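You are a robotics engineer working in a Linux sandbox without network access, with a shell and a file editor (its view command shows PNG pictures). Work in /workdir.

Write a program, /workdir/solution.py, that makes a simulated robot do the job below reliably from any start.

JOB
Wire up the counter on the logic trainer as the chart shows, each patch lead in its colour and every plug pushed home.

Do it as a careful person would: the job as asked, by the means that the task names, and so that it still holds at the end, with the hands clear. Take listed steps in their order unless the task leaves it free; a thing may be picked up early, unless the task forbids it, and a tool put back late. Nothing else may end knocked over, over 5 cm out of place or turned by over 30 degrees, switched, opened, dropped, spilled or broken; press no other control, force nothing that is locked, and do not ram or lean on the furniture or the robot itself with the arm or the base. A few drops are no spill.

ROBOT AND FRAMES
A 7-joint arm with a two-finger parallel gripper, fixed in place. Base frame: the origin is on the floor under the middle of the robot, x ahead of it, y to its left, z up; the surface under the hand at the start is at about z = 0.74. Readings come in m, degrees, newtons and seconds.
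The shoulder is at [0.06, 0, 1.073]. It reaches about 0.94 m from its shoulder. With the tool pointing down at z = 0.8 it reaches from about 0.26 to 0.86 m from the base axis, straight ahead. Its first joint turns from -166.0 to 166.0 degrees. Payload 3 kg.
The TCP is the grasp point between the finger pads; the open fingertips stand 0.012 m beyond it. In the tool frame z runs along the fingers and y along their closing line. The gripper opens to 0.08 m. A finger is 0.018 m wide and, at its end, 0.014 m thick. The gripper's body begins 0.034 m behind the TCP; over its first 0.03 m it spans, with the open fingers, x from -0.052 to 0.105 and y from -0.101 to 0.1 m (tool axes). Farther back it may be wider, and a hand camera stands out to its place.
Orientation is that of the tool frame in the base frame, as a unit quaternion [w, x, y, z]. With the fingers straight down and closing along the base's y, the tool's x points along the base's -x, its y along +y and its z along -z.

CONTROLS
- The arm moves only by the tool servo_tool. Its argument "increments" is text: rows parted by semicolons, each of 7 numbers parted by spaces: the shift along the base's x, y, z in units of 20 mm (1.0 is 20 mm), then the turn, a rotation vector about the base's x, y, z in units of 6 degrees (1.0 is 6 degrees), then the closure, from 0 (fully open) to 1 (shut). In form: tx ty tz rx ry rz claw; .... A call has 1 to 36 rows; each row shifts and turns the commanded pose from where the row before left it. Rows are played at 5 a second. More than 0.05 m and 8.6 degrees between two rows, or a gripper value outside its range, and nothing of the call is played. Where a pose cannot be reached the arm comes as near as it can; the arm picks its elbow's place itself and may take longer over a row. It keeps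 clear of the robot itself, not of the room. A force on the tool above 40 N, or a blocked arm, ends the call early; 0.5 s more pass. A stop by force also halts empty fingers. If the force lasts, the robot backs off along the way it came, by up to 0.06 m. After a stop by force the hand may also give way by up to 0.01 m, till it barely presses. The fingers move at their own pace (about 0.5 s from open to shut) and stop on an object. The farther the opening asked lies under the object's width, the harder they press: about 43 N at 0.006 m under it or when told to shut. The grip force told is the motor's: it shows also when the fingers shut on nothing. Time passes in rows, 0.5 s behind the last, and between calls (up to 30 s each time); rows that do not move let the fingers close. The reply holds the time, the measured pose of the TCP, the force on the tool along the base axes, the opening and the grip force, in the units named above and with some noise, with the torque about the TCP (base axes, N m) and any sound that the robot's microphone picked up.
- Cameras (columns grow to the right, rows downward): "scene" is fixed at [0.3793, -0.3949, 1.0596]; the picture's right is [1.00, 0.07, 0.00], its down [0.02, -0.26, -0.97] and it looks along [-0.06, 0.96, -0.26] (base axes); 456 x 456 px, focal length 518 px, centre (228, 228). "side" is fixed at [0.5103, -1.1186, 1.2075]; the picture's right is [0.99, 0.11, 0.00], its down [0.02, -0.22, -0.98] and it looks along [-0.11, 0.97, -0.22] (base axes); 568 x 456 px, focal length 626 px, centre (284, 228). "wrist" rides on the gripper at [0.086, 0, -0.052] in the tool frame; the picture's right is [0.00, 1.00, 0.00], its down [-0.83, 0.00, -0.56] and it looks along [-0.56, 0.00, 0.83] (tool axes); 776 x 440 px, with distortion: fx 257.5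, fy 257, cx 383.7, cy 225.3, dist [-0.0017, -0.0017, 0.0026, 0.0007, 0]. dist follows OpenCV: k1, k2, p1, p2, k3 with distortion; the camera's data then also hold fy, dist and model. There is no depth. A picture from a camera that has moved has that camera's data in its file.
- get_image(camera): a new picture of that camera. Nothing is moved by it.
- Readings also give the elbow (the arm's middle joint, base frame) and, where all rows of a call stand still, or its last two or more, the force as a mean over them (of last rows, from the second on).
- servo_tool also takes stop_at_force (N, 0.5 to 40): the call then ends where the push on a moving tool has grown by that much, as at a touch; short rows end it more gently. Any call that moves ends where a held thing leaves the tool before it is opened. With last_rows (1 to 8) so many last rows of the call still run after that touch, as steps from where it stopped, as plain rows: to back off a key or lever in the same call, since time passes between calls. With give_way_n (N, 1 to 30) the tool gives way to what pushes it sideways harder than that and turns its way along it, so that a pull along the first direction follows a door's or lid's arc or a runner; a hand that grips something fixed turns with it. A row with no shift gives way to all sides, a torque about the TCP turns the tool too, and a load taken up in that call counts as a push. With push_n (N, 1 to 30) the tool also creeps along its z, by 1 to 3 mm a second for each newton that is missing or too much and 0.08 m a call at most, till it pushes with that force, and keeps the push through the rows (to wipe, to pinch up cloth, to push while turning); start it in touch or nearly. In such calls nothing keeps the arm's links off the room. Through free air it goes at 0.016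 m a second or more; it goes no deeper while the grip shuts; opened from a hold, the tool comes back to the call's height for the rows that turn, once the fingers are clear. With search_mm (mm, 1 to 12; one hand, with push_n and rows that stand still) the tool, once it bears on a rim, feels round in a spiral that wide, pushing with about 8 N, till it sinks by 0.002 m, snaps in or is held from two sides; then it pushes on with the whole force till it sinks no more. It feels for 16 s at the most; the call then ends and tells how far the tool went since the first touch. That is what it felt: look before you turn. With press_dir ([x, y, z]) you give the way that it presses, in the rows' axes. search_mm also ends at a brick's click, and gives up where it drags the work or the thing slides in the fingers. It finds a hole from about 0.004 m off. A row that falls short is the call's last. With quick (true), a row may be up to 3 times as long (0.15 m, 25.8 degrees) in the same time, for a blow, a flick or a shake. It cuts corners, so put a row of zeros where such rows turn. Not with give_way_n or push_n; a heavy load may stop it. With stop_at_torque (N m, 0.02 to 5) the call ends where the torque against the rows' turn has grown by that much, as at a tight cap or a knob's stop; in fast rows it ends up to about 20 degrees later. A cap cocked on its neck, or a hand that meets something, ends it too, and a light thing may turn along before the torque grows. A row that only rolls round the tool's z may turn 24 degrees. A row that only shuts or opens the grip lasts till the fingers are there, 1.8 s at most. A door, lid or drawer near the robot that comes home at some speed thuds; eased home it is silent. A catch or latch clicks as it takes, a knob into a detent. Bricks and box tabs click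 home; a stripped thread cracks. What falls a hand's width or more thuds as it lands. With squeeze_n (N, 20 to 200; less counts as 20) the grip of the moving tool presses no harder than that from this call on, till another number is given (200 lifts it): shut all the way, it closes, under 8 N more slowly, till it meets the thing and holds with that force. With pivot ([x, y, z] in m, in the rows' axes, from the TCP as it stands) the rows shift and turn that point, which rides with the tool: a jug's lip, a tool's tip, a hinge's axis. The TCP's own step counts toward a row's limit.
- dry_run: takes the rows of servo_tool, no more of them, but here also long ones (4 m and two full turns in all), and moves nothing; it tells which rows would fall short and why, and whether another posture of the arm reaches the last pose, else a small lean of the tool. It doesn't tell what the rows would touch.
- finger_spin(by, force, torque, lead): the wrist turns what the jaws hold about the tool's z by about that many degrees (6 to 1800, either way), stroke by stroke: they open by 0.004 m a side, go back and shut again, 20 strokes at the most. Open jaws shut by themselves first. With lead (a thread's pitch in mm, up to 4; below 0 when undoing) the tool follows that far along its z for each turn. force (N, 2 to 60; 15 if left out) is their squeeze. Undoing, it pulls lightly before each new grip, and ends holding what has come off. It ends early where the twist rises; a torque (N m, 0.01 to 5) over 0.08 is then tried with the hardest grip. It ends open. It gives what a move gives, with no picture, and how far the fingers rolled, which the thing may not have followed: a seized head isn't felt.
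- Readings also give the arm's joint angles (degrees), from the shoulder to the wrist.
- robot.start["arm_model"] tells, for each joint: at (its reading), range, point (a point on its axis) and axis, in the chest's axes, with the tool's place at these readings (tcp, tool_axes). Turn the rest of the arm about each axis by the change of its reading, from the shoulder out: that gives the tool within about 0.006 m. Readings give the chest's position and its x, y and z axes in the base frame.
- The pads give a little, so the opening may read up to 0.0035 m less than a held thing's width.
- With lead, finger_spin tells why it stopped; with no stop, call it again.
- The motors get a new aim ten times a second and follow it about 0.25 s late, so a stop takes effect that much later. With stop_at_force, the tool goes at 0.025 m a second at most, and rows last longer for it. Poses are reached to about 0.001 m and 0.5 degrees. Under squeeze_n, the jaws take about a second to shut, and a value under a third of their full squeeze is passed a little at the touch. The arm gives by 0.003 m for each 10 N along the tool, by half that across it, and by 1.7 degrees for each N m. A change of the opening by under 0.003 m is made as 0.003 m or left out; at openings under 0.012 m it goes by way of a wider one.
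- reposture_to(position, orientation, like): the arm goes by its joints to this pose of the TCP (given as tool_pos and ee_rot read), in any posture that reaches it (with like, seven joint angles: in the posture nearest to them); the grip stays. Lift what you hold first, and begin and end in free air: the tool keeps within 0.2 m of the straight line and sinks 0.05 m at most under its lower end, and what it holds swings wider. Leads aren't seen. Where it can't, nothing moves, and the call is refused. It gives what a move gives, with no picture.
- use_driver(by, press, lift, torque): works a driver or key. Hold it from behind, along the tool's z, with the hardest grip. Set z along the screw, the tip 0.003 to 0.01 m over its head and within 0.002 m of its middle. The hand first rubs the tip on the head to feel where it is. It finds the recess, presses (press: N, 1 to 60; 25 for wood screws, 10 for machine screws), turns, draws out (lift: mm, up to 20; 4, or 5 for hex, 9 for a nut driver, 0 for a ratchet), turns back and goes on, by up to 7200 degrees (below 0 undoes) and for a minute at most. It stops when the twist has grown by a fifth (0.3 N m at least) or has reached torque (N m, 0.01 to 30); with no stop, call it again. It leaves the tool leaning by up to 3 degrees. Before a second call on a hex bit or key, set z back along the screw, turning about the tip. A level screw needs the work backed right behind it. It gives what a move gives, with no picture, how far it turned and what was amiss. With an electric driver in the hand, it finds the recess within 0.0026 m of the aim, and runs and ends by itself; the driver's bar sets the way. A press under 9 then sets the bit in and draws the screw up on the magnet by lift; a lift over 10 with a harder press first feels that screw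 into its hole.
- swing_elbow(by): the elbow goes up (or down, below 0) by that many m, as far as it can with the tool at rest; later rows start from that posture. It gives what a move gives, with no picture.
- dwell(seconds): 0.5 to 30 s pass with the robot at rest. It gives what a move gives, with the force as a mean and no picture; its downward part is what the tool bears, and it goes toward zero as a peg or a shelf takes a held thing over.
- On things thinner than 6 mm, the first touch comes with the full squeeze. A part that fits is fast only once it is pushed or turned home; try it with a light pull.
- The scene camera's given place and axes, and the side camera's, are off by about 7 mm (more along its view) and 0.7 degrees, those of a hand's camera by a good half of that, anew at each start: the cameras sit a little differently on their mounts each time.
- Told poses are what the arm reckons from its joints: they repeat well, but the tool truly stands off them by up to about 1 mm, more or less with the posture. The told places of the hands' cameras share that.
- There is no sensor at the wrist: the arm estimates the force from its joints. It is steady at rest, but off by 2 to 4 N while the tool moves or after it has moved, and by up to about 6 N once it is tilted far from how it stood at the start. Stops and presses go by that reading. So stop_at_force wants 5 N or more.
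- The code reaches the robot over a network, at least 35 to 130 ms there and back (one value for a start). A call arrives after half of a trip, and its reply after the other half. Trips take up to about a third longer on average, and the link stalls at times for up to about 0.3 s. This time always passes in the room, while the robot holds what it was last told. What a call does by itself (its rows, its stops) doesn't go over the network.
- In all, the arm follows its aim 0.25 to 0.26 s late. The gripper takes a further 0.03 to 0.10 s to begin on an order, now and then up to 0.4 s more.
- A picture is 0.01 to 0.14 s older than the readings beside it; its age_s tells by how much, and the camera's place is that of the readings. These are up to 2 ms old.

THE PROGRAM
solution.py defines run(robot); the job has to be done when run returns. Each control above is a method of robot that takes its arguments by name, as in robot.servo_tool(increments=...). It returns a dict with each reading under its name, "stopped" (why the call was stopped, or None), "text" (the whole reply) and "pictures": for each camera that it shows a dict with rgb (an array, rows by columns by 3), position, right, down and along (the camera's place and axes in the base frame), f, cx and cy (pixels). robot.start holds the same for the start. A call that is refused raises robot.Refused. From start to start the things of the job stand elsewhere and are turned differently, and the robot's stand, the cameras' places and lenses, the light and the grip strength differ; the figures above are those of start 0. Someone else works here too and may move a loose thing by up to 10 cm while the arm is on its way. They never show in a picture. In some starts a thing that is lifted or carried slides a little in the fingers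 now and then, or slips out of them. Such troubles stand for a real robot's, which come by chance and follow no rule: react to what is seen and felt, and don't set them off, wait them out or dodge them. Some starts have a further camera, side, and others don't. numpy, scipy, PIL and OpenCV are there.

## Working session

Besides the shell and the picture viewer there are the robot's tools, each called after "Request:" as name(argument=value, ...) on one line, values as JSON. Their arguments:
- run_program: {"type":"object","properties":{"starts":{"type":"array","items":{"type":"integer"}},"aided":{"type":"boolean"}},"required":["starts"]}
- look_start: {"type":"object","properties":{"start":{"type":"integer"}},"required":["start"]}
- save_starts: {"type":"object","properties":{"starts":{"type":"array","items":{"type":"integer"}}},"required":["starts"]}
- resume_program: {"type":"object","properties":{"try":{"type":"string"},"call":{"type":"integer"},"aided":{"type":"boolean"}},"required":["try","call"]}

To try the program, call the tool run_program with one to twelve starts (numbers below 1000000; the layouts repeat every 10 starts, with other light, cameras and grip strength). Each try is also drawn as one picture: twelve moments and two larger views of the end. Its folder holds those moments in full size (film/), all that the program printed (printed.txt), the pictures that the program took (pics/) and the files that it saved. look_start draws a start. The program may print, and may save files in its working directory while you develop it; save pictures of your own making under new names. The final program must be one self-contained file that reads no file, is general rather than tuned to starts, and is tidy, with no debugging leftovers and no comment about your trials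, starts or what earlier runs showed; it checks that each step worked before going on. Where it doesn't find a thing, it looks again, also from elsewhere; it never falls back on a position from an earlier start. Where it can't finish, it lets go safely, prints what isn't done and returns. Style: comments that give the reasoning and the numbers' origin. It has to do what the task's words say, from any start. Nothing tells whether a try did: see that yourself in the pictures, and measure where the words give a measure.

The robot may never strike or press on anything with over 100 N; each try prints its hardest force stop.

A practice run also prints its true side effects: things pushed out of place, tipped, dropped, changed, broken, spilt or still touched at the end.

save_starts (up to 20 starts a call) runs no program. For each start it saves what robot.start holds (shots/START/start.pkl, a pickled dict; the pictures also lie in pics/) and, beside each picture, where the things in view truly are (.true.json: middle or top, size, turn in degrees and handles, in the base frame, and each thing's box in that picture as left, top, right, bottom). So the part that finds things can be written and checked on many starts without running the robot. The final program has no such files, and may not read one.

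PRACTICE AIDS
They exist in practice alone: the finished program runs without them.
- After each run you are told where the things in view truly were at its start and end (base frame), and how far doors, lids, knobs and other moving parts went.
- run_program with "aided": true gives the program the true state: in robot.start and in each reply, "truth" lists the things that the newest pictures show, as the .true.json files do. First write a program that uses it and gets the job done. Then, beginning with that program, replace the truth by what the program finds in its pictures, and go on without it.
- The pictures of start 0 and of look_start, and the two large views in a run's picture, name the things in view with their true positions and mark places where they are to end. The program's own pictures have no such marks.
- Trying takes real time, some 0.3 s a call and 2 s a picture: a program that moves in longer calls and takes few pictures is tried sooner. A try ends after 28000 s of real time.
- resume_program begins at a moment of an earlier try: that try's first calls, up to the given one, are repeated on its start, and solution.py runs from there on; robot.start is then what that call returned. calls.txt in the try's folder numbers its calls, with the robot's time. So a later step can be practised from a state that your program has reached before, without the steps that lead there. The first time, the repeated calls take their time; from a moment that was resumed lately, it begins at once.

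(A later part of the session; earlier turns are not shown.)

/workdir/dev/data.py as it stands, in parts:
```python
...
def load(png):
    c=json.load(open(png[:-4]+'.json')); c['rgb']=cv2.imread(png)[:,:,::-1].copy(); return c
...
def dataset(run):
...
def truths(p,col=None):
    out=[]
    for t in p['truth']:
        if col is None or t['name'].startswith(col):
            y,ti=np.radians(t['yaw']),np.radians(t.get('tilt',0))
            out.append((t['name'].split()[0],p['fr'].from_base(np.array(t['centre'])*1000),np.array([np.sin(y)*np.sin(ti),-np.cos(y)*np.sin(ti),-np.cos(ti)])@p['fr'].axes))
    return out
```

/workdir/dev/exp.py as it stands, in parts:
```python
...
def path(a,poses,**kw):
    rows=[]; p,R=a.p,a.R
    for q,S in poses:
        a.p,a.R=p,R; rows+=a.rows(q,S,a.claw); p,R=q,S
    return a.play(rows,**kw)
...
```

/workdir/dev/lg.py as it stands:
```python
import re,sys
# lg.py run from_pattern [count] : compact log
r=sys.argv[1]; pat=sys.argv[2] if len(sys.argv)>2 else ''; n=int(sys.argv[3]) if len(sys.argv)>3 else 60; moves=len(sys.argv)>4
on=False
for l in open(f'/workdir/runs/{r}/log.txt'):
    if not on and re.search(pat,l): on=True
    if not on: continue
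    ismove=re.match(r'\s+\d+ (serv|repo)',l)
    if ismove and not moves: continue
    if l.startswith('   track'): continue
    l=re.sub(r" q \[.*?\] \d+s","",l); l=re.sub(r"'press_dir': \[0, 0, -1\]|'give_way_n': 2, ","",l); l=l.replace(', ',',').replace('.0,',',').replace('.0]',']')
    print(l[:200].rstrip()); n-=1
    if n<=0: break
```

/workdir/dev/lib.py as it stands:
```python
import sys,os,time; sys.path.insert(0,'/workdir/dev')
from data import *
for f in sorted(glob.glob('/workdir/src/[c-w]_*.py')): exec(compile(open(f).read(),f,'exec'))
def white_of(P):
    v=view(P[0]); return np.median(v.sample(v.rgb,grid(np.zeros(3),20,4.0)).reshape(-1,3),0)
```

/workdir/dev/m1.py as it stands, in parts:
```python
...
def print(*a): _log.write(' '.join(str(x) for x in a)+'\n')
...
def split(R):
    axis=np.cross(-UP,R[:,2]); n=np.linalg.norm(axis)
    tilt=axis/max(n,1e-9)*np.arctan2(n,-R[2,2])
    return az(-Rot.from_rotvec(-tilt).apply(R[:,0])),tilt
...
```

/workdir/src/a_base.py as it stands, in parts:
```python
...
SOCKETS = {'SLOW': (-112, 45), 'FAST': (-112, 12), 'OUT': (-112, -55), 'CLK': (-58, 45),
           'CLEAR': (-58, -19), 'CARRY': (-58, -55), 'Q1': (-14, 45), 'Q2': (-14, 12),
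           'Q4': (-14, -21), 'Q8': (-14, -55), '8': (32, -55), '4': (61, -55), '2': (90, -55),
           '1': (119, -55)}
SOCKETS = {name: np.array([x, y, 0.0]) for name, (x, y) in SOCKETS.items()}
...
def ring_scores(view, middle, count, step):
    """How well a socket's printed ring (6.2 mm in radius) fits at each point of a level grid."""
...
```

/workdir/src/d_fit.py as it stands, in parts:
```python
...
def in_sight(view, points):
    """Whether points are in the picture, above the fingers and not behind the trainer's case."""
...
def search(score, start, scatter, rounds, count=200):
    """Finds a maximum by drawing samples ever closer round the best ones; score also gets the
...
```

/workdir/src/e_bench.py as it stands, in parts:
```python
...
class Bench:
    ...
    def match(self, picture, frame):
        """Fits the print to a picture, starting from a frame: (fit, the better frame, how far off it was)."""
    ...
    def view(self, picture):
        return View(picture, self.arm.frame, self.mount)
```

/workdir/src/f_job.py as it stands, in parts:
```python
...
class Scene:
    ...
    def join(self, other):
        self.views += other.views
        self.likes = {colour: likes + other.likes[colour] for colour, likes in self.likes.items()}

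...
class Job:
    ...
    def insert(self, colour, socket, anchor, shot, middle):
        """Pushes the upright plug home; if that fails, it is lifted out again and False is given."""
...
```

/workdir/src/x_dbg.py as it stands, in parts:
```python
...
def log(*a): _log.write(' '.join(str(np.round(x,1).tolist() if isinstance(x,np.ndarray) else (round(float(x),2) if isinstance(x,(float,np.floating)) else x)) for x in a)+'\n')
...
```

View /workdir/view/out.png

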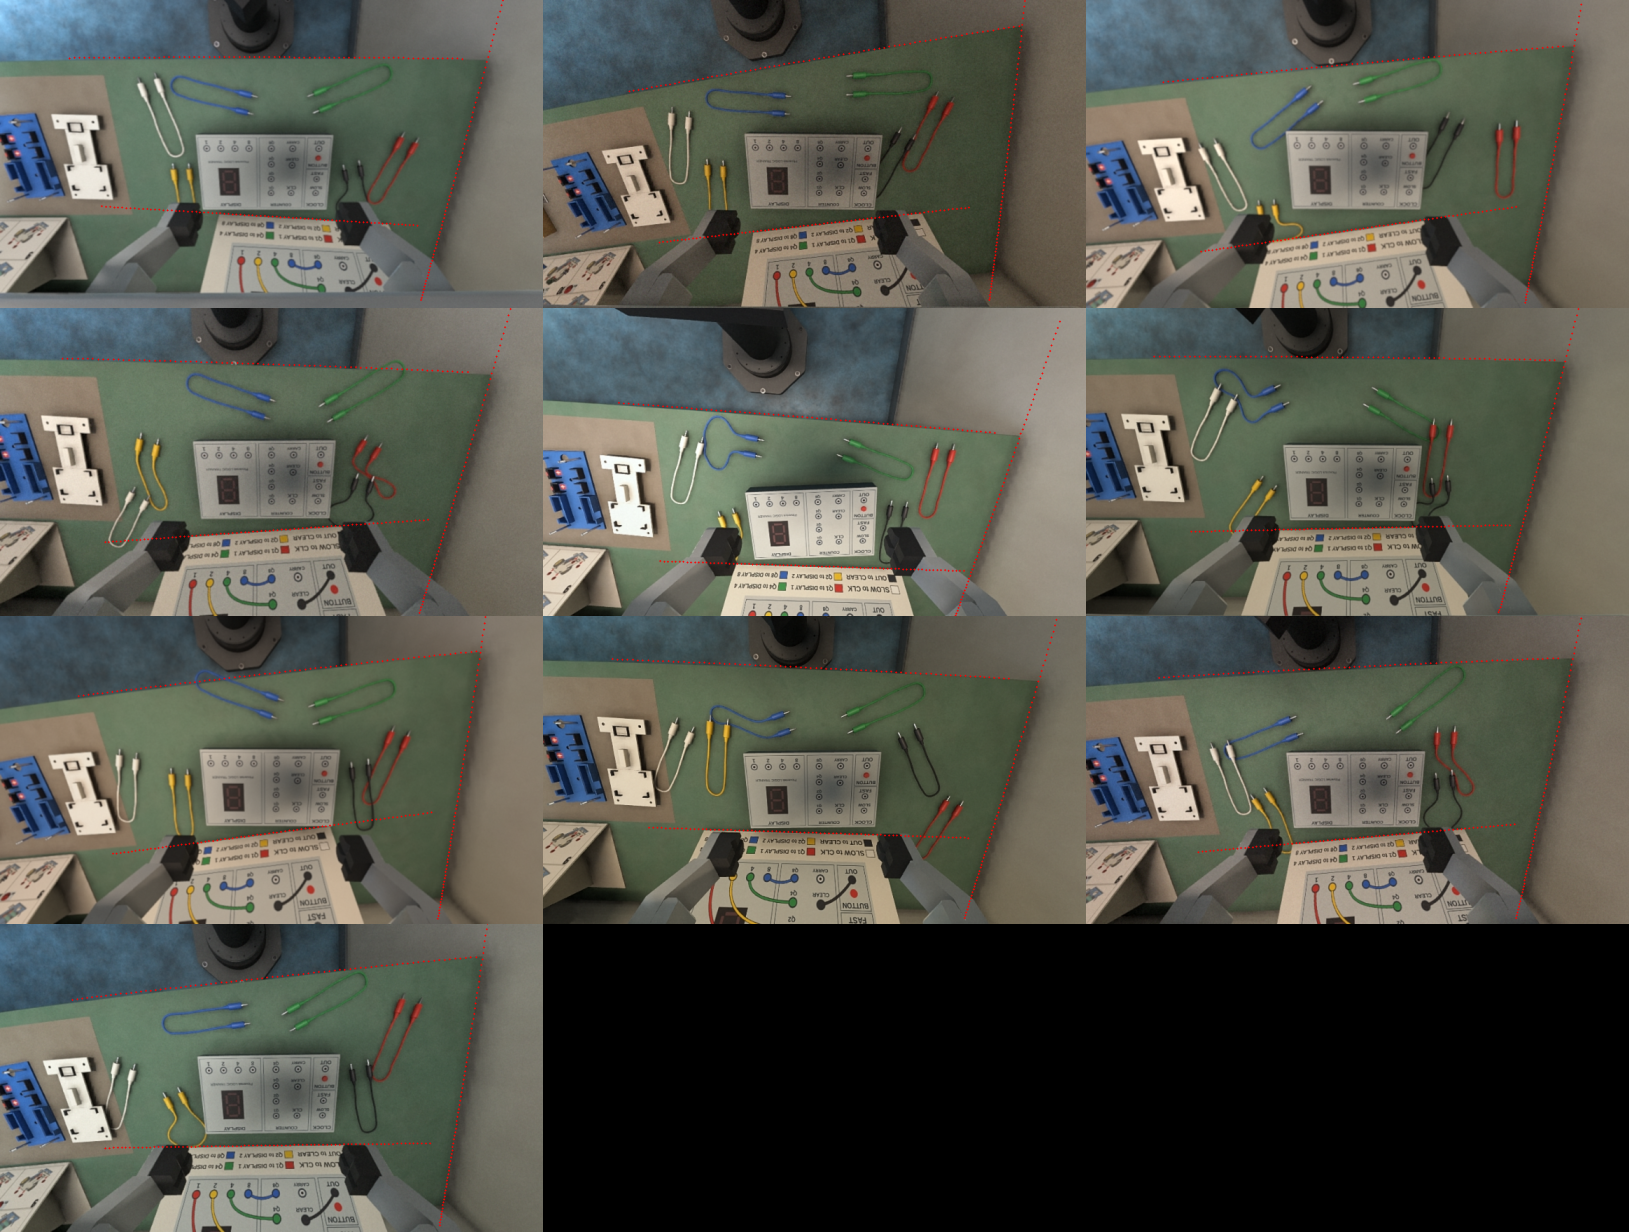

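```bash
cd /workdir; cat > dev/t20.py <<'E'
import sys; sys.path.insert(0,'/workdir/dev')
from lib import *
F=[];E=[]
for s in range(30,40):
    P=dataset(f'/workdir/runs/017_start{s}')
    filled=set()
    for p in P:
        for c,m,a in truths(p):
            for n,q in SOCKETS.items():
                if np.linalg.norm(m-q-[0,0,11])<4: filled.add(n)
        if p['cam']!='wrist' or not 135<p['place'][2]<225 or p['n']<12: continue
        v=view(p)
        now={n for c,m,a in truths(p) for n,q in SOCKETS.items() if np.linalg.norm(m-q-[0,0,11])<4}
        for n,q in SOCKETS.items():
            if not in_sight(v,q[None])[0]: continue
            sc=ring_scores(v,q,8,.25).max()
            if n in now: F.append((sc,s,p['n'],n))
            elif n not in filled and n not in ('8','Q8'): E.append((sc,s,p['n'],n))
print(len(F),np.percentile([f[0] for f in F],[50,90,99,100]),sorted(F)[-12:])
print(len(E),np.percentile([f[0] for f in E],[1,5,10,25,50]))
E
python3 dev/t20.py
```

```text
2147 [0.28429046 0.38150932 0.48055878 0.52784824] [(np.float32(0.49596348), 35, 203, '4'), (np.float32(0.4978635), 34, 381, '1'), (np.float32(0.5014855), 37, 301, '1'), (np.float32(0.5032376), 37, 342, '1'), (np.float32(0.5047456), 32, 332, '2'), (np.float32(0.5047931), 37, 329, '1'), (np.float32(0.5105968), 34, 368, '1'), (np.float32(0.51175725), 32, 388, '2'), (np.float32(0.51510066), 34, 353, '1'), (np.float32(0.5152702), 37, 314, '1'), (np.float32(0.5275895), 33, 296, '1'), (np.float32(0.52784824), 34, 409, '1')]
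4831 [0.21514843 0.43639988 0.65959197 0.83365795 0.90703136]
```

Request:
run_program(starts=[40,41,42,43,44,45], aided=true)

```text
start 40: the program ran to its end; ended at 1063 s after 623 calls; force stops 2, the hardest at 40 N; side effects: none; picture: runs/018_start40/film.png
truly, at the start (base frame, m): white patch lead middle [0.444, 0.257, 0.742]; white patch plug middle [0.381, 0.189, 0.746], turned -32.0 degrees; white patch plug middle [0.411, 0.17, 0.746], turned -32.0 degrees; black patch lead middle [0.271, 0.685, 0.742]; black patch plug middle [0.204, 0.625, 0.746], turned -28.0 degrees; black patch plug middle [0.236, 0.608, 0.746], turned -28.0 degrees; red patch lead middle [0.179, 0.688, 0.742]; red patch plug middle [0.089, 0.666, 0.746], turned -65.0 degrees; red patch plug middle [0.104, 0.633, 0.746], turned -65.0 degrees; yellow patch lead middle [0.562, 0.406, 0.742]; yellow patch plug middle [0.486, 0.353, 0.746], turned -45.0 degrees; yellow patch plug middle [0.512, 0.328, 0.746], turned -45.0 degrees; green patch lead middle [0.083, 0.481, 0.742]; green patch plug middle [0.16, 0.429, 0.746], turned 67.0 degrees; green patch plug middle [0.174, 0.462, 0.746], turned 67.0 degrees; blue patch lead middle [0.331, 0.258, 0.742]
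truly, at the end (base frame, m): white patch lead middle [0.308, 0.592, 0.801]; white patch plug middle [0.35, 0.542, 0.785], turned -7.0 degrees; white patch plug middle [0.312, 0.58, 0.785], turned -57.0 degrees; black patch lead middle [0.257, 0.506, 0.806]; black patch plug middle [0.304, 0.497, 0.785], turned 29.0 degrees; black patch plug middle [0.241, 0.51, 0.785], turned -9.0 degrees; red patch lead middle [0.396, 0.451, 0.841]; red patch plug middle [0.403, 0.346, 0.786], turned 80.0 degrees; red patch plug middle [0.381, 0.51, 0.785], turned -23.0 degrees; yellow patch lead middle [0.33, 0.437, 0.812]; yellow patch plug middle [0.383, 0.366, 0.785], turned 84.0 degrees; yellow patch plug middle [0.357, 0.487, 0.785], turned -16.0 degrees; green patch lead middle [0.384, 0.44, 0.806]; green patch plug middle [0.334, 0.464, 0.785], turned -80.0 degrees; green patch plug middle [0.362, 0.387, 0.785], turned 93.0 degrees; blue patch lead middle [0.358, 0.457, 0.819]
yellow lead: the plug is not as it seemed; looking again
black lead: the plug is not as it seemed; looking again

start 41: the program ran to its end; ended at 1591 s after 897 calls; force stops 2, the hardest at 40 N; side effects: none; picture: runs/018_start41/film.png
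truly, at the start (base frame, m): white patch lead middle [0.509, 0.35, 0.742]; white patch plug middle [0.418, 0.332, 0.746], turned -68.0 degrees; white patch plug middle [0.431, 0.298, 0.746], turned -68.0 degrees; black patch lead middle [0.266, 0.75, 0.742]; black patch plug middle [0.174, 0.748, 0.746], turned -77.0 degrees; black patch plug middle [0.181, 0.713, 0.746], turned -78.0 degrees; red patch lead middle [0.163, 0.77, 0.742]; red patch plug middle [0.071, 0.759, 0.746], turned -74.0 degrees; red patch plug middle [0.081, 0.724, 0.746], turned -74.0 degrees; yellow patch lead middle [0.557, 0.477, 0.742]; yellow patch plug middle [0.47, 0.445, 0.746], turned -59.0 degrees; yellow patch plug middle [0.488, 0.415, 0.746], turned -59.0 degrees; green patch lead middle [0.09, 0.648, 0.742]; green patch plug middle [0.133, 0.566, 0.746], turned 39.0 degrees; green patch plug middle [0.161, 0.589, 0.746], turned 39.0 degrees; blue patch lead middle [0.321, 0.392, 0.742]
truly, at the end (base frame, m): white patch lead middle [0.329, 0.722, 0.846]; white patch plug middle [0.274, 0.712, 0.785], turned -120.0 degrees; white patch plug middle [0.313, 0.674, 0.785], turned -9.0 degrees; black patch lead middle [0.241, 0.669, 0.809]; black patch plug middle [0.204, 0.64, 0.785], turned -51.0 degrees; black patch plug middle [0.268, 0.628, 0.785], turned 73.0 degrees; red patch lead middle [0.368, 0.536, 0.809]; red patch plug middle [0.37, 0.479, 0.785], turned 105.0 degrees; red patch plug middle [0.344, 0.644, 0.785], turned 24.0 degrees; yellow patch lead middle [0.302, 0.541, 0.825]; yellow patch plug middle [0.321, 0.62, 0.785], turned -6.0 degrees; yellow patch plug middle [0.349, 0.499, 0.785], turned 102.0 degrees; green patch lead middle [0.35, 0.573,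 0.806]; green patch plug middle [0.298, 0.596, 0.785], turned -75.0 degrees; green patch plug middle [0.328, 0.52, 0.785], turned 71.0 degrees; blue patch lead middle [0.318, 0.591, 0.82]
red plug for Q1: the plug does not go home; starting over
red lead: the plug lies too near to something; looking again
red lead: the plug lies too near to something; looking again
red plug for 1: the plug does not go home; starting over
red lead: the plug is not as it seemed; looking again
red lead: the plug is not as it seemed; looking again
red lead: something lies under the fingers; looking again
red lead: something lies under the fingers; looking again
red lead: something lies under the fingers; looking again
white lead: the barrel is not between the fingers; looking again
black lead: the plug lies too near to something; looking again
black lead: the plug lies too near to something; looking again
black lead: the cord is not between the fingers; looking again

start 42: the program ran to its end; ended at 973 s after 591 calls; force stops 0; side effects: none; picture: runs/018_start42/film.png
truly, at the start (base frame, m): white patch lead middle [0.595, 0.304, 0.742]; white patch plug middle [0.528, 0.239, 0.746], turned -35.0 degrees; white patch plug middle [0.558, 0.219, 0.746], turned -35.0 degrees; black patch lead middle [0.258, 0.619, 0.743]; black patch plug middle [0.166, 0.605, 0.746], turned -70.0 degrees; black patch plug middle [0.178, 0.571, 0.746], turned -70.0 degrees; red patch lead middle [0.163, 0.761, 0.742]; red patch plug middle [0.091, 0.702, 0.746], turned -39.0 degrees; red patch plug middle [0.119, 0.679, 0.746], turned -39.0 degrees; yellow patch lead middle [0.623, 0.454, 0.742]; yellow patch plug middle [0.571, 0.413, 0.746], turned -48.0 degrees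; yellow patch plug middle [0.596, 0.387, 0.746], turned -48.0 degrees; green patch lead middle [0.157, 0.456, 0.742]; green patch plug middle [0.223, 0.39, 0.746], turned 56.0 degrees; green patch plug middle [0.243, 0.42, 0.746], turned 56.0 degrees; blue patch lead middle [0.414, 0.306, 0.742]
truly, at the end (base frame, m): white patch lead middle [0.344, 0.626, 0.807]; white patch plug middle [0.369, 0.568, 0.785], turned -33.0 degrees; white patch plug middle [0.334, 0.609, 0.785], turned -64.0 degrees; black patch lead middle [0.262, 0.563, 0.808]; black patch plug middle [0.319, 0.527, 0.786], turned -3.0 degrees; black patch plug middle [0.257, 0.545, 0.785], turned -57.0 degrees; red patch lead middle [0.407, 0.473, 0.841]; red patch plug middle [0.405, 0.368, 0.785], turned 75.0 degrees; red patch plug middle [0.397, 0.534, 0.785], turned -29.0 degrees; yellow patch lead middle [0.343, 0.439, 0.814]; yellow patch plug middle [0.371, 0.513, 0.785], turned -23.0 degrees; yellow patch plug middle [0.387, 0.39, 0.785], turned 96.0 degrees; green patch lead middle [0.395, 0.463, 0.806]; green patch plug middle [0.346, 0.492, 0.785], turned -86.0 degrees; green patch plug middle [0.368, 0.412, 0.785], turned 69.0 degrees; blue patch lead middle [0.369, 0.482, 0.82]

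start 43: the program ran to its end; ended at 1852 s after 1013 calls; force stops 0; side effects: none; picture: runs/018_start43/film.png
truly, at the start (base frame, m): white patch lead middle [0.648, 0.438, 0.742]; white patch plug middle [0.555, 0.436, 0.746], turned -78.0 degrees; white patch plug middle [0.563, 0.4, 0.746], turned -78.0 degrees; black patch lead middle [0.226, 0.78, 0.742]; black patch plug middle [0.153, 0.754, 0.746], turned -54.0 degrees; black patch plug middle [0.174, 0.725, 0.746], turned -54.0 degrees; red patch lead middle [0.136, 0.749, 0.742]; red patch plug middle [0.099, 0.699, 0.746], turned -69.0 degrees; red patch plug middle [0.112, 0.666, 0.746], turned -69.0 degrees; yellow patch lead middle [0.509, 0.418, 0.742]; yellow patch plug middle [0.437, 0.374, 0.746], turned -63.0 degrees; yellow patch plug middle [0.453, 0.342, 0.746], turned -63.0 degrees; green patch lead middle [0.02, 0.586, 0.742]; green patch plug middle [0.105, 0.549, 0.746], turned 78.0 degrees; green patch plug middle [0.113, 0.584, 0.746], turned 78.0 degrees; blue patch lead middle [0.257, 0.386, 0.742]
truly, at the end (base frame, m): white patch lead middle [0.257, 0.766, 0.846]; white patch plug middle [0.204, 0.75, 0.785], turned -92.0 degrees; white patch plug middle [0.245, 0.715, 0.785], turned -7.0 degrees; black patch lead middle [0.174, 0.716, 0.804]; black patch plug middle [0.139, 0.674, 0.785], turned -45.0 degrees; black patch plug middle [0.203, 0.666, 0.785], turned 8.0 degrees; red patch lead middle [0.277, 0.592, 0.822]; red patch plug middle [0.278, 0.686, 0.786], turned -16.0 degrees; red patch plug middle [0.314, 0.524, 0.785], turned 139.0 degrees; yellow patch lead middle [0.181, 0.728, 0.799]; yellow patch plug middle [0.233,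 0.674, 0.783], turned -12.0 degrees; yellow patch plug middle [0.22, 0.708, 0.78], turned 43.0 degrees; green patch lead middle [0.288, 0.617, 0.807]; green patch plug middle [0.235, 0.636, 0.785], turned -79.0 degrees; green patch plug middle [0.27, 0.562, 0.785], turned 80.0 degrees; blue patch lead middle [0.271, 0.618, 0.82]
blue lead: the plug lies too near to something; looking again
blue lead: the plug lies too near to something; looking again
red lead: no loose plug is found; looking again
red lead: no loose plug is found; looking again
red lead: the plug lies too near to something; looking again
red lead: the plug lies too near to something; looking again
yellow lead: the plug is not as it seemed; looking again
yellow lead: the plug is not as it seemed; looking again
yellow lead: the plug lies too near to something; looking again
yellow lead: the plug lies too near to something; looking again
yellow lead: the plug is not as it seemed; looking again
yellow lead: the plug lies too near to something; looking again
yellow lead: the plug lies too near to something; looking again
yellow lead: the plug lies too near to something; looking again
yellow lead: the plug lies too near to something; looking again
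yellow lead: the plug is not as it seemed; looking again
yellow lead: the plug is not as it seemed; looking again
yellow lead: the plug is not as it seemed; looking again
yellow lead: the plug is not as it seemed; looking again
yellow lead: the plug is not as it seemed; looking again
Not done: the yellow lead from Q2 to 2.

start 44: the program ran to its end; ended at 2754 s after 1447 calls; force stops 1, the hardest at 40 N; side effects: none; picture: runs/018_start44/film.png
truly, at the start (base frame, m): white patch lead middle [0.509, 0.002, 0.742]; white patch plug middle [0.429, 0.048, 0.746], turned -109.0 degrees; white patch plug middle [0.417, 0.015, 0.746], turned -109.0 degrees; black patch lead middle [0.635, 0.498, 0.742]; black patch plug middle [0.544, 0.516, 0.746], turned -90.0 degrees; black patch plug middle [0.544, 0.48, 0.746], turned -90.0 degrees; red patch lead middle [0.495, 0.57, 0.742]; red patch plug middle [0.404, 0.588, 0.746], turned -90.0 degrees; red patch plug middle [0.404, 0.552, 0.746], turned -90.0 degrees; yellow patch lead middle [0.684, 0.105, 0.742]; yellow patch plug middle [0.59, 0.121, 0.746], turned -72.0 degrees; yellow patch plug middle [0.601, 0.087, 0.746], turned -72.0 degrees; green patch lead middle [0.439, 0.458, 0.742]; green patch plug middle [0.395, 0.376, 0.746], turned -17.0 degrees; green patch plug middle [0.429, 0.365, 0.746], turned -17.0 degrees; blue patch lead middle [0.418, 0.088, 0.742]
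truly, at the end (base frame, m): white patch lead middle [0.682, 0.396, 0.829]; white patch plug middle [0.643, 0.442, 0.785], turned -178.0 degrees; white patch plug middle [0.627, 0.39, 0.785], turned -89.0 degrees; black patch lead middle [0.584, 0.472, 0.783]; black patch plug middle [0.566, 0.409, 0.785], turned -28.0 degrees; black patch plug middle [0.583, 0.506, 0.749], turned -123.0 degrees; red patch lead middle [0.545, 0.266, 0.826]; red patch plug middle [0.48, 0.25, 0.785], turned 15.0 degrees; red patch plug middle [0.614, 0.348, 0.786], turned -64.0 degrees; yellow patch lead middle [0.526, 0.36, 0.818]; yellow patch plug middle [0.488, 0.278, 0.785], turned 2.0 degrees; yellow patch plug middle [0.583, 0.358, 0.786], turned -66.0 degrees; green patch lead middle [0.453, 0.339, 0.783]; green patch plug middle [0.497, 0.305, 0.785], turned 35.0 degrees; green patch plug middle [0.441, 0.309, 0.746], turned 134.0 degrees; blue patch lead middle [0.544, 0.34, 0.799]
green plug for Q4: the plug does not go home; starting over
green plug for Q4: the barrel is not between the fingers; starting over
green lead: the plug is not as it seemed; looking again
green lead: the plug is not as it seemed; looking again
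green lead: the cord is not between the fingers; looking again
green lead: the plug is not as it seemed; looking again
green lead: something lies under the fingers; looking again
green lead: no loose plug is found; looking again
green lead: something lies under the fingers; looking again
black plug for OUT: the barrel is not between the fingers; starting over
black lead: something lies under the fingers; looking again
black lead: something lies under the fingers; looking again
black lead: something lies under the fingers; looking again
black lead: something lies under the fingers; looking again
black lead: the plug is not as it seemed; looking again
black lead: the plug is not as it seemed; looking again
black lead: no loose plug is found; looking again
green lead: no loose plug is found; looking again
green lead: no loose plug is found; looking again
green lead: no free stretch of its cord is seen; looking again
green lead: no loose plug is found; looking again
green lead: no free stretch of its cord is seen; looking again
green lead: no loose plug is found; looking again
green lead: the plug lies too near to something; looking again
black lead: the plug is not as it seemed; looking again
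black lead: the plug is not as it seemed; looking again
black lead: no loose plug is found; looking again
black lead: no loose plug is found; looking again
black lead: the plug is not as it seemed; looking again
black lead: the plug lies too near to something; looking again
black lead: the plug lies too near to something; looking again
black lead: the plug lies too near to something; looking again
black lead: the plug lies too near to something; looking again
black lead: the plug lies too near to something; looking again
black lead: the plug lies too near to something; looking again
Not done: the green lead from 4 to Q4.
Not done: the black lead from CLEAR to OUT.

start 45: the program ran to its end; ended at 1766 s after 1070 calls; force stops 2, the hardest at 40 N; side effects: none; picture: runs/018_start45/film.png
truly, at the start (base frame, m): white patch lead middle [0.397, 0.318, 0.742]; white patch plug middle [0.304, 0.319, 0.746], turned -80.0 degrees; white patch plug middle [0.31, 0.284, 0.746], turned -80.0 degrees; black patch lead middle [0.175, 0.787, 0.749]; black patch plug middle [0.097, 0.771, 0.746], turned -34.0 degrees; black patch plug middle [0.127, 0.75, 0.746], turned -34.0 degrees; red patch lead middle [0.098, 0.724, 0.743]; red patch plug middle [0.019, 0.675, 0.746], turned -46.0 degrees; red patch plug middle [0.044, 0.648, 0.746], turned -46.0 degrees; yellow patch lead middle [0.493, 0.492, 0.742]; yellow patch plug middle [0.4, 0.498, 0.746], turned -83.0 degrees; yellow patch plug middle [0.404, 0.463, 0.746], turned -83.0 degrees; green patch lead middle [0.061, 0.611, 0.742]; green patch plug middle [0.071, 0.519, 0.746], turned 17.0 degrees; green patch plug middle [0.105, 0.53, 0.746], turned 17.0 degrees; blue patch lead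 middle [0.28, 0.319, 0.742]
truly, at the end (base frame, m): white patch lead middle [0.287, 0.685, 0.791]; white patch plug middle [0.236, 0.757, 0.746], turned -131.0 degrees; white patch plug middle [0.254, 0.68, 0.785], turned 175.0 degrees; black patch lead middle [0.159, 0.658, 0.811]; black patch plug middle [0.211, 0.631, 0.785], turned 6.0 degrees; black patch plug middle [0.147, 0.64, 0.785], turned 108.0 degrees; red patch lead middle [0.321, 0.558, 0.855]; red patch plug middle [0.321, 0.488, 0.785], turned 77.0 degrees; red patch plug middle [0.287, 0.651, 0.785], turned 3.0 degrees; yellow patch lead middle [0.241, 0.576, 0.816]; yellow patch plug middle [0.299, 0.507, 0.785], turned 23.0 degrees; yellow patch plug middle [0.265, 0.626, 0.785], turned -14.0 degrees; green patch lead middle [0.227, 0.573, 0.797]; green patch plug middle [0.277, 0.526, 0.785], turned 87.0 degrees; green patch plug middle [0.243, 0.601, 0.785], turned -32.0 degrees; blue patch lead middle [0.275, 0.557, 0.819]
blue plug for 8: the plug does not go home; starting over
yellow plug for 2: the plug does not go home; starting over
white lead: the plug is not as it seemed; looking again
white lead: the plug is not as it seemed; looking again
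white lead: the plug is not as it seemed; looking again
white lead: the plug lies too near to something; looking again
white lead: the plug lies too near to something; looking again
white lead: the plug is not as it seemed; looking again
white lead: no free stretch of its cord is seen; looking again
white lead: the plug lies too near to something; looking again
white lead: no free stretch of its cord is seen; looking again
black lead: something lies under the fingers; looking again
black plug for OUT: the plug does not go home; starting over
white lead: something lies under the fingers; looking again
white lead: something lies under the fingers; looking again
white lead: no free stretch of its cord is seen; looking again
white lead: the plug is not as it seemed; looking again
white lead: something lies under the fingers; looking again
white lead: something lies under the fingers; looking again
white lead: something lies under the fingers; looking again
Not done: the white lead from CLK to SLOW.
```

View /workdir/runs/018_start40/film.png

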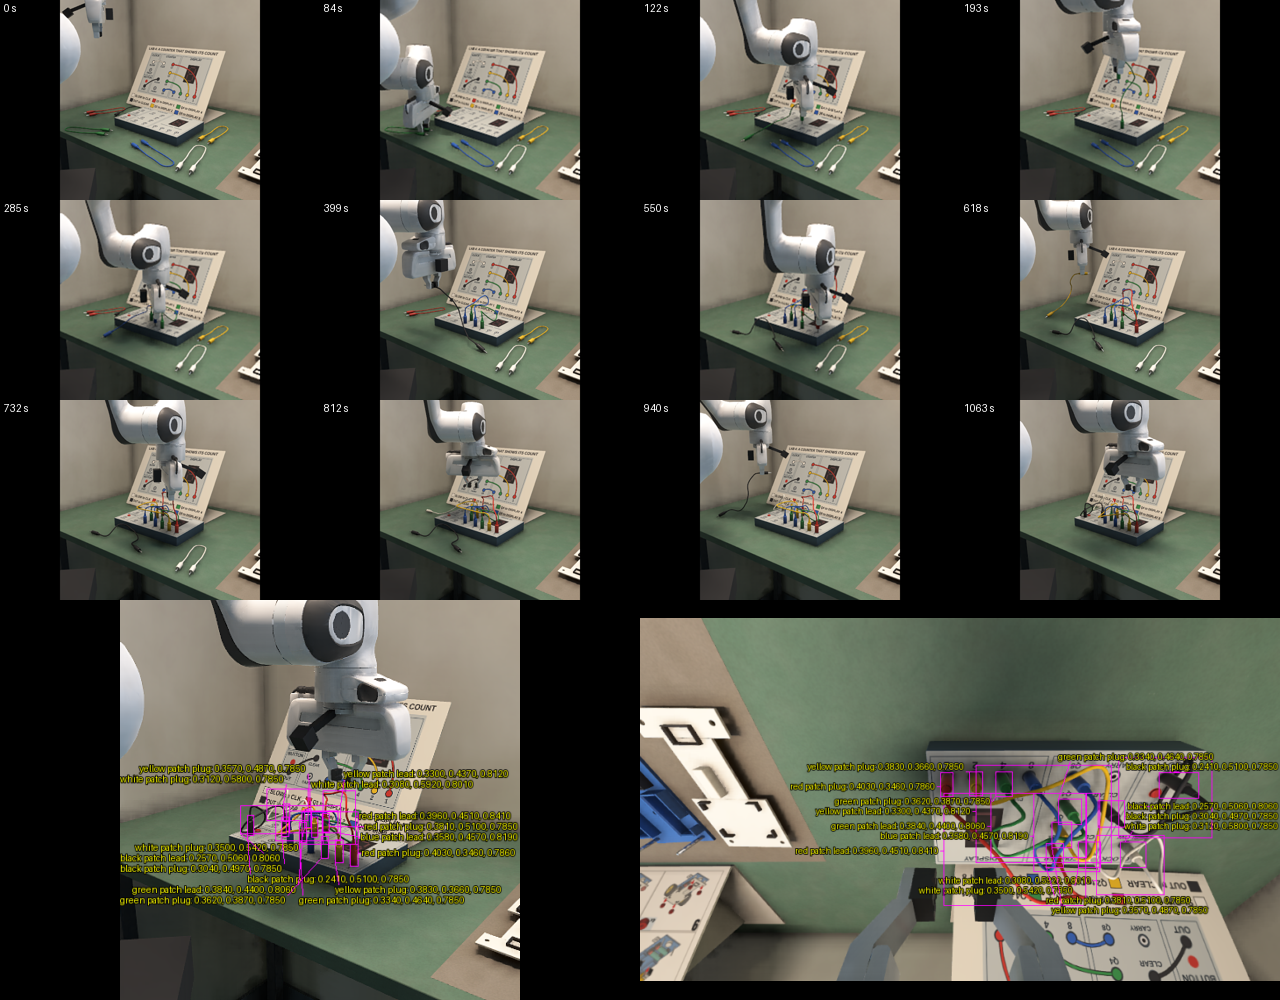

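```bash
cd /workdir; cp -r src dev/src_018; python3 dev/lg.py 018_start40 '## =====' 45
```

```text
## ===== green 4 0
   plugs green [(0.85,[-111,-169,-28],22,-3),(0.82,[-125,-136,-28],21,-3),(0.42,[-232,-218,-23],-166,-22)]
   plugs blue [(0.98,[38,-164,-26],167,-7),(0.97,[46,-130,-26],168,-8)]
   plugs red [(0.98,[-330,-53,-28],-109,-2),(0.97,[-296,-65,-27],-108,-4),(0.34,[-276,78,-27],58,-9)]
   plugs yellow [(0.8,[208,10,-27],-89,-1),(0.68,[173,9,-27],-89,-1),(0.53,[169,101,-29],93,0)]
   plugs white [(0.94,[215,-182,-25],-78,-5),(0.88,[250,-174,-25],-79,-6),(0.53,[-273,138,-15],-166,-25)]
   plugs black [(0.83,[-219,1,-27],-72,-4),(0.78,[-185,12,-27],-73,-4),(0.31,[58,35,8],89,-14)]
## trainer slid [0.1,9.8,0] 0.0 0.58
   plugs green [(0.71,[-124,-147,-25],21,-4),(0.71,[-110,-179,-26],21,-5),(0.48,[-136,-156,-18],178,38)]
## trainer slid [-0.5,-9.4,0] 0.0 1.01
   plugs green [(0.85,[-124,-136,-27],23,4),(0.83,[-111,-169,-27],22,3),(0.4,[-185,-160,-27],-158,-9)]
## grasp [-134.7,-140.2,-19.1] 1.45 23.0 0.0 24 -12 crowd 0
## table c [29.2,-8.7,83.6] tilt 90 | [([-111,-170,-28],22,0),([-125,-137,-28],22,0)]
## hang c [10.9,-0.3,9.3] tilt 90 | [([-181,-160,104],-170,85),([-113,-145,375],0,0)]
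## laid c [10.8,0.7,9.6] tilt 90 | [([-163,-156,-25],-179,18),([41,-146,140],0,0)]
   seen 0.85 prior 86.12 beta 92.12 c [12.6,0.7,8.2] lane [100,-85,0]
## before c [9.5,0.3,9.1] tilt 91 | [([-142,-180,-25],178,17),([100,-122,62],89,-1)]
   flat True [-2.7,0.7,21.2] side 90
## upright c [-3.8,0.1,21] tilt 1 | [([-93,-212,-25],-167,18),([99,-111,55],101,89)]
## hover c [-3.6,1.5,21.3] tilt 1 | [([-65,-184,-25],-125,18),([61,-56,38],56,89)]
   touch [-2.8,0.6,21.4] ring [0.4,-0.1,0]
   felt (0,0) depth 8.2 hand [-0.8,0.5,8.2]
   pushed 12 0  depth 9.9 F [-0.8,1.7,-11.5]
   pushed 24 0 snap depth 13.9 F [-1.2,3.4,-23]
## in snap c [-4,1,20.9] tilt 1 | [([-64,-186,-25],-111,18),([61,-56,11],56,89)]
## open c [-3.9,0.6,20.8] tilt 0 | [([-63,-185,-25],-109,18),([61,-56,11],0,90)]
   rise [-0.4,0.1,-1.8]
## up c [-1.2,-3.6,109.7] tilt 1 | [([-63,-185,-25],-109,18),([61,-56,11],0,90)]
## ===== green Q4 1
   plugs green [(0.77,[-64,-186,-24],-102,14),(0.52,[-53,-98,-3],90,-10),(0.51,[65,-48,7],-122,0)]
   plugs green [(0.68,[-64,-186,-23],-101,13),(0.43,[-53,-105,-5],90,-18),(0.35,[-55,-126,-22],85,8)]
## grasp [-61.6,-175,-13.5] 0.54 -101.0 0.0 24 -12 crowd 0
## table c [25,0.4,84.9] tilt 72 | [([-63,-185,-25],-109,18),([61,-56,11],0,90)]
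   seen 0.89 prior 77.29 beta 77.29 c [11.8,0.7,10.5] lane [100,-85,0]
## before c [9.1,0.3,11.2] tilt 73 | [([102,-122,59],82,17),([61,-56,11],0,90)]
   flat True [-2.1,0.7,19.6] side 90
## upright c [-3,0.6,19] tilt 1 | [([100,-110,57],78,89),([61,-56,11],0,90)]
## hover c [-1.8,-0.1,19.3] tilt 0 | [([-14,-23,39],0,90),([61,-56,11],0,90)]
   touch [-2.3,0.6,20] ring [0,-0.1,0]
   felt (0,0) depth 8.4 hand [0.4,0.1,8.4]
   pushed 12 0  depth 11.9 F [0.2,-0.5,-7.6]
   pushed 24 0 snap depth 14.3 F [1.9,-3.1,-23.3]
## in snap c [-1.9,-0.1,19.1] tilt 0 | [([-14,-22,11],0,90),([60,-56,11],0,90)]
## open c [-2.1,-0.1,19.2] tilt 0 | [([-14,-22,11],0,90),([60,-56,11],0,90)]
   rise [0.4,0.4,-2.4]
```

```bash
cd /workdir; for s in 40 41 42 43 44 45; do echo "== $s"; grep -E "trainer slid|## lost|EMPTY|pop" runs/018_start$s/log.txt | cut -c1-110 | awk '{printf "%s; ", $0} END {print ""}' | sed 's/## //g; s/, /,/g' | cut -c1-900; done
```

```text
== 40
trainer slid [0.1,9.8,0.0] 0.0 0.58; trainer slid [-0.5,-9.4,0.0] 0.0 1.01; trainer slid [8.1,14.7,0.0] -6.23 0.8; trainer slid [-7.3,-16.2,0.0] 6.0 0.82; 
== 41
trainer slid [-8.1,-24.1,0.0] 10.5 0.78; 
== 42
lost 0.42; lost 0.41; 
== 43
trainer slid [6.8,13.6,0.0] -1.77 0.63; trainer slid [-6.2,-13.7,0.0] 1.76 0.79; lost 0.47; lost 0.48; trainer slid [-47.8,6.8,0.0] 6.0 0.84; trainer slid [-26.2,-0.1,0.0] 0.91 0.84;   883 serv 1640.7 [-59.6,6.9,152.2] -149 0 F [-0.1,-0.5,1.7] w 2.4 q [85,34,-10,93,7,54,78] 4086s {'; trainer slid [-6.9,9.8,0.0] -4.69 0.83; EMPTY Q2; 
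== 44
trainer slid [1.4,9.0,0.0] -1.48 0.56; trainer slid [-1.5,-8.8,0.0] 1.48 0.91; trainer slid [15.4,7.8,0.0] 4.64 0.86; trainer slid [-30.3,-37.6,0.0] -19.5 0.85;   1247 serv 2425.0 [-110.6,-56.9,117.8] -110 1 F [2.8,-0.6,-2.8] w 17.6 q [31,26,13,112,-8,44,77] 57; EMPTY OUT; trainer slid [-41.9,14.8,0.0] -9.0 0.8; 
== 45
trainer slid [18.7,10.2,0.0] 6.0 0.84; lost 0.3; trainer slid [-2.3,9.3,0.0] 0.0 0.82; trainer slid [-4.4,0.7,0.0] 4.9 0.7; trainer slid [4.9,-10.1,0.0] -4.87 0.84; trainer slid [-4.4,14.5,0.0] 3.84 0.73; trainer slid [5.0,-2.8,0.0] 1.54 0.53; trainer slid [-1.2,-11.3,0.0] -5.45 0.85; trainer slid [-1.9,8.4,0.0] 0.0 0.76; trainer slid [2.4,-9.2,0.0] 0.0 0.8; trainer slid [2.6,9.3,0.0] -1.56 0.79; trainer slid [-2.1,-9.4,0.0] 1.52 1.0; trainer slid [-0.2,5.9,0.0] -2.22 0.63; trainer slid [2.1,-3.0,0.0] 0.0 0.75; trainer slid [-2.9,2.9,0.0] 0.0 0.85; 
```

```bash
cd /workdir; cat > dev/ins.py <<'E'
import re,sys,glob
# one line for each insertion attempt; only odd ones unless 'all'
for f in sorted(glob.glob(f'/workdir/runs/{sys.argv[1]}*/log.txt')):
    run=f.split('/')[-2]; cur=''; s=''; n=0; nf=0
    for l in open(f):
        l=l.strip().replace(', ',',')
        m=re.match(r'(\d+) (serv|repo)',l)
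        if m: n=m[1]
        if l.startswith('## ====='): cur=l[9:]; s=f'{run[-2:]} {cur:14s}'; nf=0
        m=re.match(r'## before c \[(.*?)\] tilt (\d+)',l)
        if m: s+=f' b{m[2]}'
        m=re.match(r'flat (\w+) \[(.*?)\] side (\S+)',l)
        if m: s+=f' @{n} {m[1][0]}{m[3]} est[{m[2]}]'
        m=re.match(r'## upright c \[(.*?)\] tilt (\d+)',l)
        if m: s+=f' true[{m[1]}] t{m[2]}'
        m=re.match(r'touch \[(.*?)\]',l)
        if m: s+=f' tch[{m[1]}]'
        m=re.match(r'## hover c \[(.*?)\] tilt (\d+)',l)
        if m: s+=f' t{m[2]}'
        m=re.match(r'felt (\S+) depth (\S+)',l)
        if m: s+=f' f{float(m[2]):.1f}'; nf+=1
        m=re.match(r'pushed (\S+) (\S+) (\w*) ?depth (\S+)',l)
        if m: s+=f' p{m[1]}:{float(m[4]):.0f}'
        if l.startswith('## in'): ok='snap' in l
        m=re.match(r'## open .*',l)
        if m: s+=' z'+','.join(x for x in re.findall(r',(\d+)\],',l.split('|')[-1]))
        m=re.match(r'rise \[(.*?)\]',l)
        if m:
            if not ok or nf>1 or len(sys.argv)>2: print(s,'OK' if ok else 'FAIL')
            s=''
E
python3 dev/ins.py 018; python3 dev/ins.py 018 all | wc -l
```

```text
40 red 1 1        b68 @297 T0 est[-1.7,0.6,19.0] true[-2.8,0.7,19.4] t1 t5 tch[-1.2,0.6,19.8] f0.4 f0.2 f2.9 p12:7 p24:14 z12,11 OK
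41 red Q1 0       b90 @250 T0 est[-5.5,-0.3,17.7] true[-6.1,-1.1,20.3] t18 t18 tch[-4.3,-0.3,17.0] f-1.7 f-1.5 f-1.7 f-1.7 f-1.7 f-1.6 f-1.7 FAIL
41 red 1 2        b73 @399 T0 est[-3.4,-0.2,18.8] true[-3.1,-0.5,20.0] t10 t9 tch[-3.3,-0.0,18.5] f0.2 f0.3 f0.4 f0.7 f0.9 f1.1 f1.4 p12:3 FAIL
41 red 1 3        b68 @541 T0 est[-3.4,-0.3,15.8] true[-2.7,-0.5,16.5] t7 t7 tch[-2.4,-0.0,14.8] f-0.3 f3.6 p12:4 p24:8 p29:9 z10,10 OK
42 white SLOW 1   b84 @469 T0 est[1.9,-0.2,15.2] true[-0.2,0.8,16.3] t5 t5 tch[0.6,-0.0,16.7] f1.1 f5.4 p12:8 p24:15 z11,11 OK
44 green Q4 1     b84 @90 T90 est[-4.1,-0.0,28.0] true[-2.2,-1.4,25.3] t6 t6 tch[-1.2,-0.3,25.6] f0.1 f0.4 f0.8 f1.1 f1.5 p12:4 p24:31 FAIL
45 blue 8 0       @138 T90 est[-0.8,0.1,20.5] tch[-5.5,0.3,25.5] f5.3 p12:5 p24:6 p29:6 p29:7 p29:8 FAIL
45 yellow 2 1     b63 @444 T90 est[-2.9,0.3,20.1] true[-3.1,-0.8,19.4] t0 t4 tch[-6.2,0.1,24.4] f4.8 p12:5 p24:5 p29:5 p29:5 p29:6 FAIL
45 yellow 2 2     b80 @499 T90 est[-4.2,0.4,21.9] true[-4.4,-1.4,21.1] t0 t0 tch[-6.7,0.3,24.5] f2.9 p12:3 f0.2 f6.3 p12:11 p24:13 p29:17 z11,11 OK
45 black OUT 1    b88 @843 T90 est[-0.9,-0.0,19.5] true[-3.4,-1.0,20.6] t15 t16 tch[-1.1,-0.2,19.7] f0.3 f0.2 f0.2 f0.5 f0.8 f0.6 f1.0 FAIL
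75
```

```bash
cd /workdir; cat > dev/flat.py <<'E'
import re,sys,glob
for f in sorted(glob.glob(f'/workdir/runs/{sys.argv[1]}*/log.txt')):
    L=[l.strip().replace(', ',',') for l in open(f)]; run=f.split('/')[-2]
    for i,l in enumerate(L):
        if l.startswith('## ====='): cur=l[9:]
        if l.startswith('flat '):
            mv=[x for x in L[i-8:i] if re.match(r'\d+ serv',x)]
            k=[j for j,x in enumerate(mv) if 'stop_at_force' in x][-1]
            g=lambda x:re.search(r'(\[.*?\]).*?F (\[.*?\])',x).groups()
            t=re.search(r'c (\[.*?\]) tilt (\d+)',L[i+1])
            tr=[x for x in L[i-4:i] if 'track' in x or 'slid' in x]
            if t and (int(t[2])>int(sys.argv[2])): print(run[-2:],f'{cur:14s}',mv[k].split()[0],l.split()[-1],*g(mv[k-1]),'->',*g(mv[k]),'true',t[1],'t',t[2],tr[-1][6:] if tr else '')
E
python3 dev/flat.py 018 2; python3 dev/flat.py 018 -1 | awk '{print $6, $(NF-4)}' | sort | uniq -c | awk '{printf "%s:%s x%s; ",$2,$3,$1}'; echo;  python3 dev/flat.py 018_start42 -1
```

```text
41 blue 8 0       137 90 [99.9,-96.1,15.4] [-1.8,0.6,1.0] -> [99.5,-90.6,16.0] [-1.2,0.4,0.1] true [-88.0,-202.7,101.0] t 72 [-0.0,-0.3,0.0] 0.0 0.88
41 red Q1 0       249 0 [-151.3,13.1,16.6] [-1.8,0.0,0.0] -> [-140.5,13.5,17.3] [-1.3,-1.3,-0.5] true [-6.1,-1.1,20.3] t 18 [-0.2,-0.2,0.0] 0.0 1.03
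41 red 1 2        398 0 [-151.1,12.5,16.1] [-1.0,1.9,1.0] -> [-142.6,12.6,16.7] [-1.6,1.2,0.4] true [-3.1,-0.5,20.0] t 10 [-0.1,-0.2,0.0] 0.0 1.03
41 red 1 3        540 0 [-150.7,13.4,17.0] [-0.8,3.0,1.2] -> [-142.3,12.4,16.8] [-0.8,0.7,2.1] true [-2.7,-0.5,16.5] t 7 [0.1,-0.6,0.0] 0.0 1.05
42 yellow Q2 0    338 0 [-151.1,12.8,16.3] [-1.7,-2.5,0.5] -> [-144.8,12.1,16.1] [-1.8,-0.0,-0.8] true [-3.6,-0.2,20.1] t 3 [-0.4,0.3,0.0] 0.0 0.92
42 white SLOW 1   468 0 [-151.0,13.5,15.2] [-0.9,-1.3,2.0] -> [-147.9,12.8,15.8] [-1.6,-1.8,1.1] true [-0.2,0.8,16.3] t 5 [-0.2,0.2,0.0] 0.0 0.87
44 green Q4 1     89 90 [99.8,-96.6,16.3] [1.6,-0.8,-0.6] -> [99.5,-86.7,16.5] [1.6,-1.1,0.4] true [-2.2,-1.4,25.3] t 6 [0.1,0.0,0.0] 0.0 0.9
44 green Q4 2     143 90 [99.7,-96.1,15.7] [1.8,-0.0,-1.7] -> [98.7,-82.8,16.5] [1.8,-0.6,0.4] true [-8.5,-1.5,24.1] t 9 [0.2,-0.1,0.0] 0.0 0.91
44 black OUT 1    712 90 [-86.4,-95.7,16.9] [1.6,-2.7,1.3] -> [-85.8,-84.9,16.6] [2.8,-3.1,1.0] true [-5.9,-1.4,25.5] t 6 [0.0,0.0,0.0] 0.0 0.66
45 red Q1 0       311 0 [-151.0,12.9,15.7] [0.6,-0.1,0.6] -> [-145.2,12.9,15.6] [-0.1,0.8,0.1] true [-1.6,0.4,20.4] t 3 [0.4,0.3,0.0] 0.0 1.01
45 black OUT 1    842 90 [-85.3,-96.0,15.9] [-0.4,-0.8,-1.0] -> [-86.6,-80.7,15.3] [0.0,-1.0,-0.4] true [-3.4,-1.0,20.6] t 15 iner slid [-0.2,5.9,0.0] -2.22 0.63
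45 black OUT 2    900 90 [-85.9,-96.3,15.8] [0.5,-0.4,1.4] -> [-86.4,-90.6,16.2] [-0.0,-2.1,0.6] true [-0.3,-0.7,24.5] t 3 [-0.1,-0.5,0.0] 0.0 0.66
0:t x37; 90:iner x1; 90:t x29; 
42 green 4 0      49 90 [100.7,-96.1,16.0] [-1.4,-1.6,0.9] -> [100.5,-86.4,15.1] [-1.2,-2.2,3.3] true [-3.9,-0.4,20.3] t 1 [0.2,0.1,0.0] 0.0 0.96
42 green Q4 1     90 90 [99.5,-95.4,16.2] [-1.5,-1.1,2.2] -> [100.4,-87.3,16.1] [-1.0,-1.7,1.9] true [-4.0,-0.3,20.1] t 1 [0.0,0.2,0.0] 0.0 0.92
42 red Q1 0       250 0 [-151.5,12.6,15.8] [-1.1,-1.6,0.9] -> [-144.1,11.9,16.8] [-0.9,-0.2,-0.7] true [-3.5,0.3,19.8] t 1 [-0.1,0.0,0.0] 0.0 0.92
42 red 1 1        292 0 [-150.6,12.7,16.9] [-1.9,-0.6,0.3] -> [-144.6,12.3,16.9] [-3.4,-1.0,2.4] true [-3.3,0.2,21.2] t 1 [-0.3,0.0,0.0] 0.0 0.9
42 yellow Q2 0    338 0 [-151.1,12.8,16.3] [-1.7,-2.5,0.5] -> [-144.8,12.1,16.1] [-1.8,-0.0,-0.8] true [-3.6,-0.2,20.1] t 3 [-0.4,0.3,0.0] 0.0 0.92
42 yellow 2 1     381 90 [-85.7,-95.5,15.1] [0.6,-0.2,2.7] -> [-85.6,-89.2,15.2] [-2.0,-0.2,3.0] true [-2.2,-0.4,18.7] t 0 [0.3,-0.4,0.0] 0.0 0.7
42 white CLK 0    427 0 [-151.6,13.4,15.9] [-0.9,-0.8,-0.2] -> [-145.3,12.6,15.9] [-0.7,-2.8,1.9] true [-2.7,-0.0,20.2] t 2 [-0.4,0.8,0.0] 0.0 0.92
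42 white SLOW 1   468 0 [-151.0,13.5,15.2] [-0.9,-1.3,2.0] -> [-147.9,12.8,15.8] [-1.6,-1.8,1.1] true [-0.2,0.8,16.3] t 5 [-0.2,0.2,0.0] 0.0 0.87
42 black CLEAR 0  516 0 [-151.0,13.1,15.7] [-2.3,-2.6,1.3] -> [-145.1,12.1,15.9] [-0.9,-2.9,1.7] true [-3.1,0.6,20.5] t 2 [-0.3,-0.2,0.0] 0.0 0.83
42 black OUT 1    558 90 [-85.6,-96.3,15.2] [-1.8,-2.0,2.8] -> [-85.5,-88.8,15.2] [-2.1,-2.3,-0.1] true [-2.6,-0.5,21.8] t 0 [0.1,-0.2,0.0] 0.0 0.65
```

```bash
cd /workdir; cat > dev/pn.py <<'E'
import sys,pickle
# pn.py run from to : picture numbers and tags
P=pickle.load(open(f'/workdir/runs/{sys.argv[1]}/pics.pkl','rb'))
print(' '.join(f"{p['n']}{'s' if p['cam']=='scene' else ''}:{p['tag'][1]}" for p in P if int(sys.argv[2])<=p['n']<=int(sys.argv[3])))
E
python3 dev/pn.py 018_start41 235 262; python3 dev/pn.py 018_start41 385 410; python3 dev/pn.py 018_start44 80 150; python3 dev/pn.py 018_start45 830 850;  python3 dev/lg.py 018_start41 '^  24[2-3] ' 12 m
```

```text
240s:hang 242s:laid 244:before 251:upright 253:hover 257:touch
385:near 387:near 393:before 400:upright 402:hover 406:touch
84:before 91:upright 94:hover 98:touch 111:in 115s:up 121s:put 124:find 126:find 128:find 130:near 132:near 138:before 145:upright
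837:before 844:upright 847:hover
  243 serv 441.2 [-188.5,13.1,70.7] 0 0 F [-1.7,0.3,1.8] w 10.9
   seen 0.88 prior 87.52 beta 87.52 c [11.5,0,7.5] lane [-140,13,0]
## before c [11.4,-0.4,7.6] tilt 90 | [([-179,12,63],0,0),([-398,-61,-26],-166,17)]
  245 serv 443.4 [-176.3,14.2,6.8] 0 19 F [0.5,-1.4,0.8] w 10.9
  246 serv 447.6 [-140.7,12.8,31.1] 0 1 F [-0.2,-0.3,1.4] w 10.9
  247 serv 448.5 [-140.7,12.8,31.1] 0 1 F [-0.4,-0.5,0.9] w 10.5 {'squeeze_n': 200}
  248 serv 450.1 [-151.3,13.1,16.6] 0 0 F [-1.8,0,0] w 10.5
  249 serv 456.3 [-140.5,13.5,17.3] 0 1 F [-1.3,-1.3,-0.5] w 10.5 {'stop_at_force': 8} {'stopped': "stopped in row 28: the force on the tool changed by as much as was asked; the commanded pose now lie
  250 serv 458.2 [-161.1,12.6,76.2] 0 1 F [-1.1,0.3,0.2] w 10.5
   flat True [-5.5,-0.3,17.7] side 0
## upright c [-6.1,-1.1,20.3] tilt 18 | [([-167,13,56],-7,72),([-371,-29,-26],-167,18)]
  252 serv 463.9 [-11,41.2,56.3] -60 0 F [-0.7,0.4,2.2] w 10.5
```

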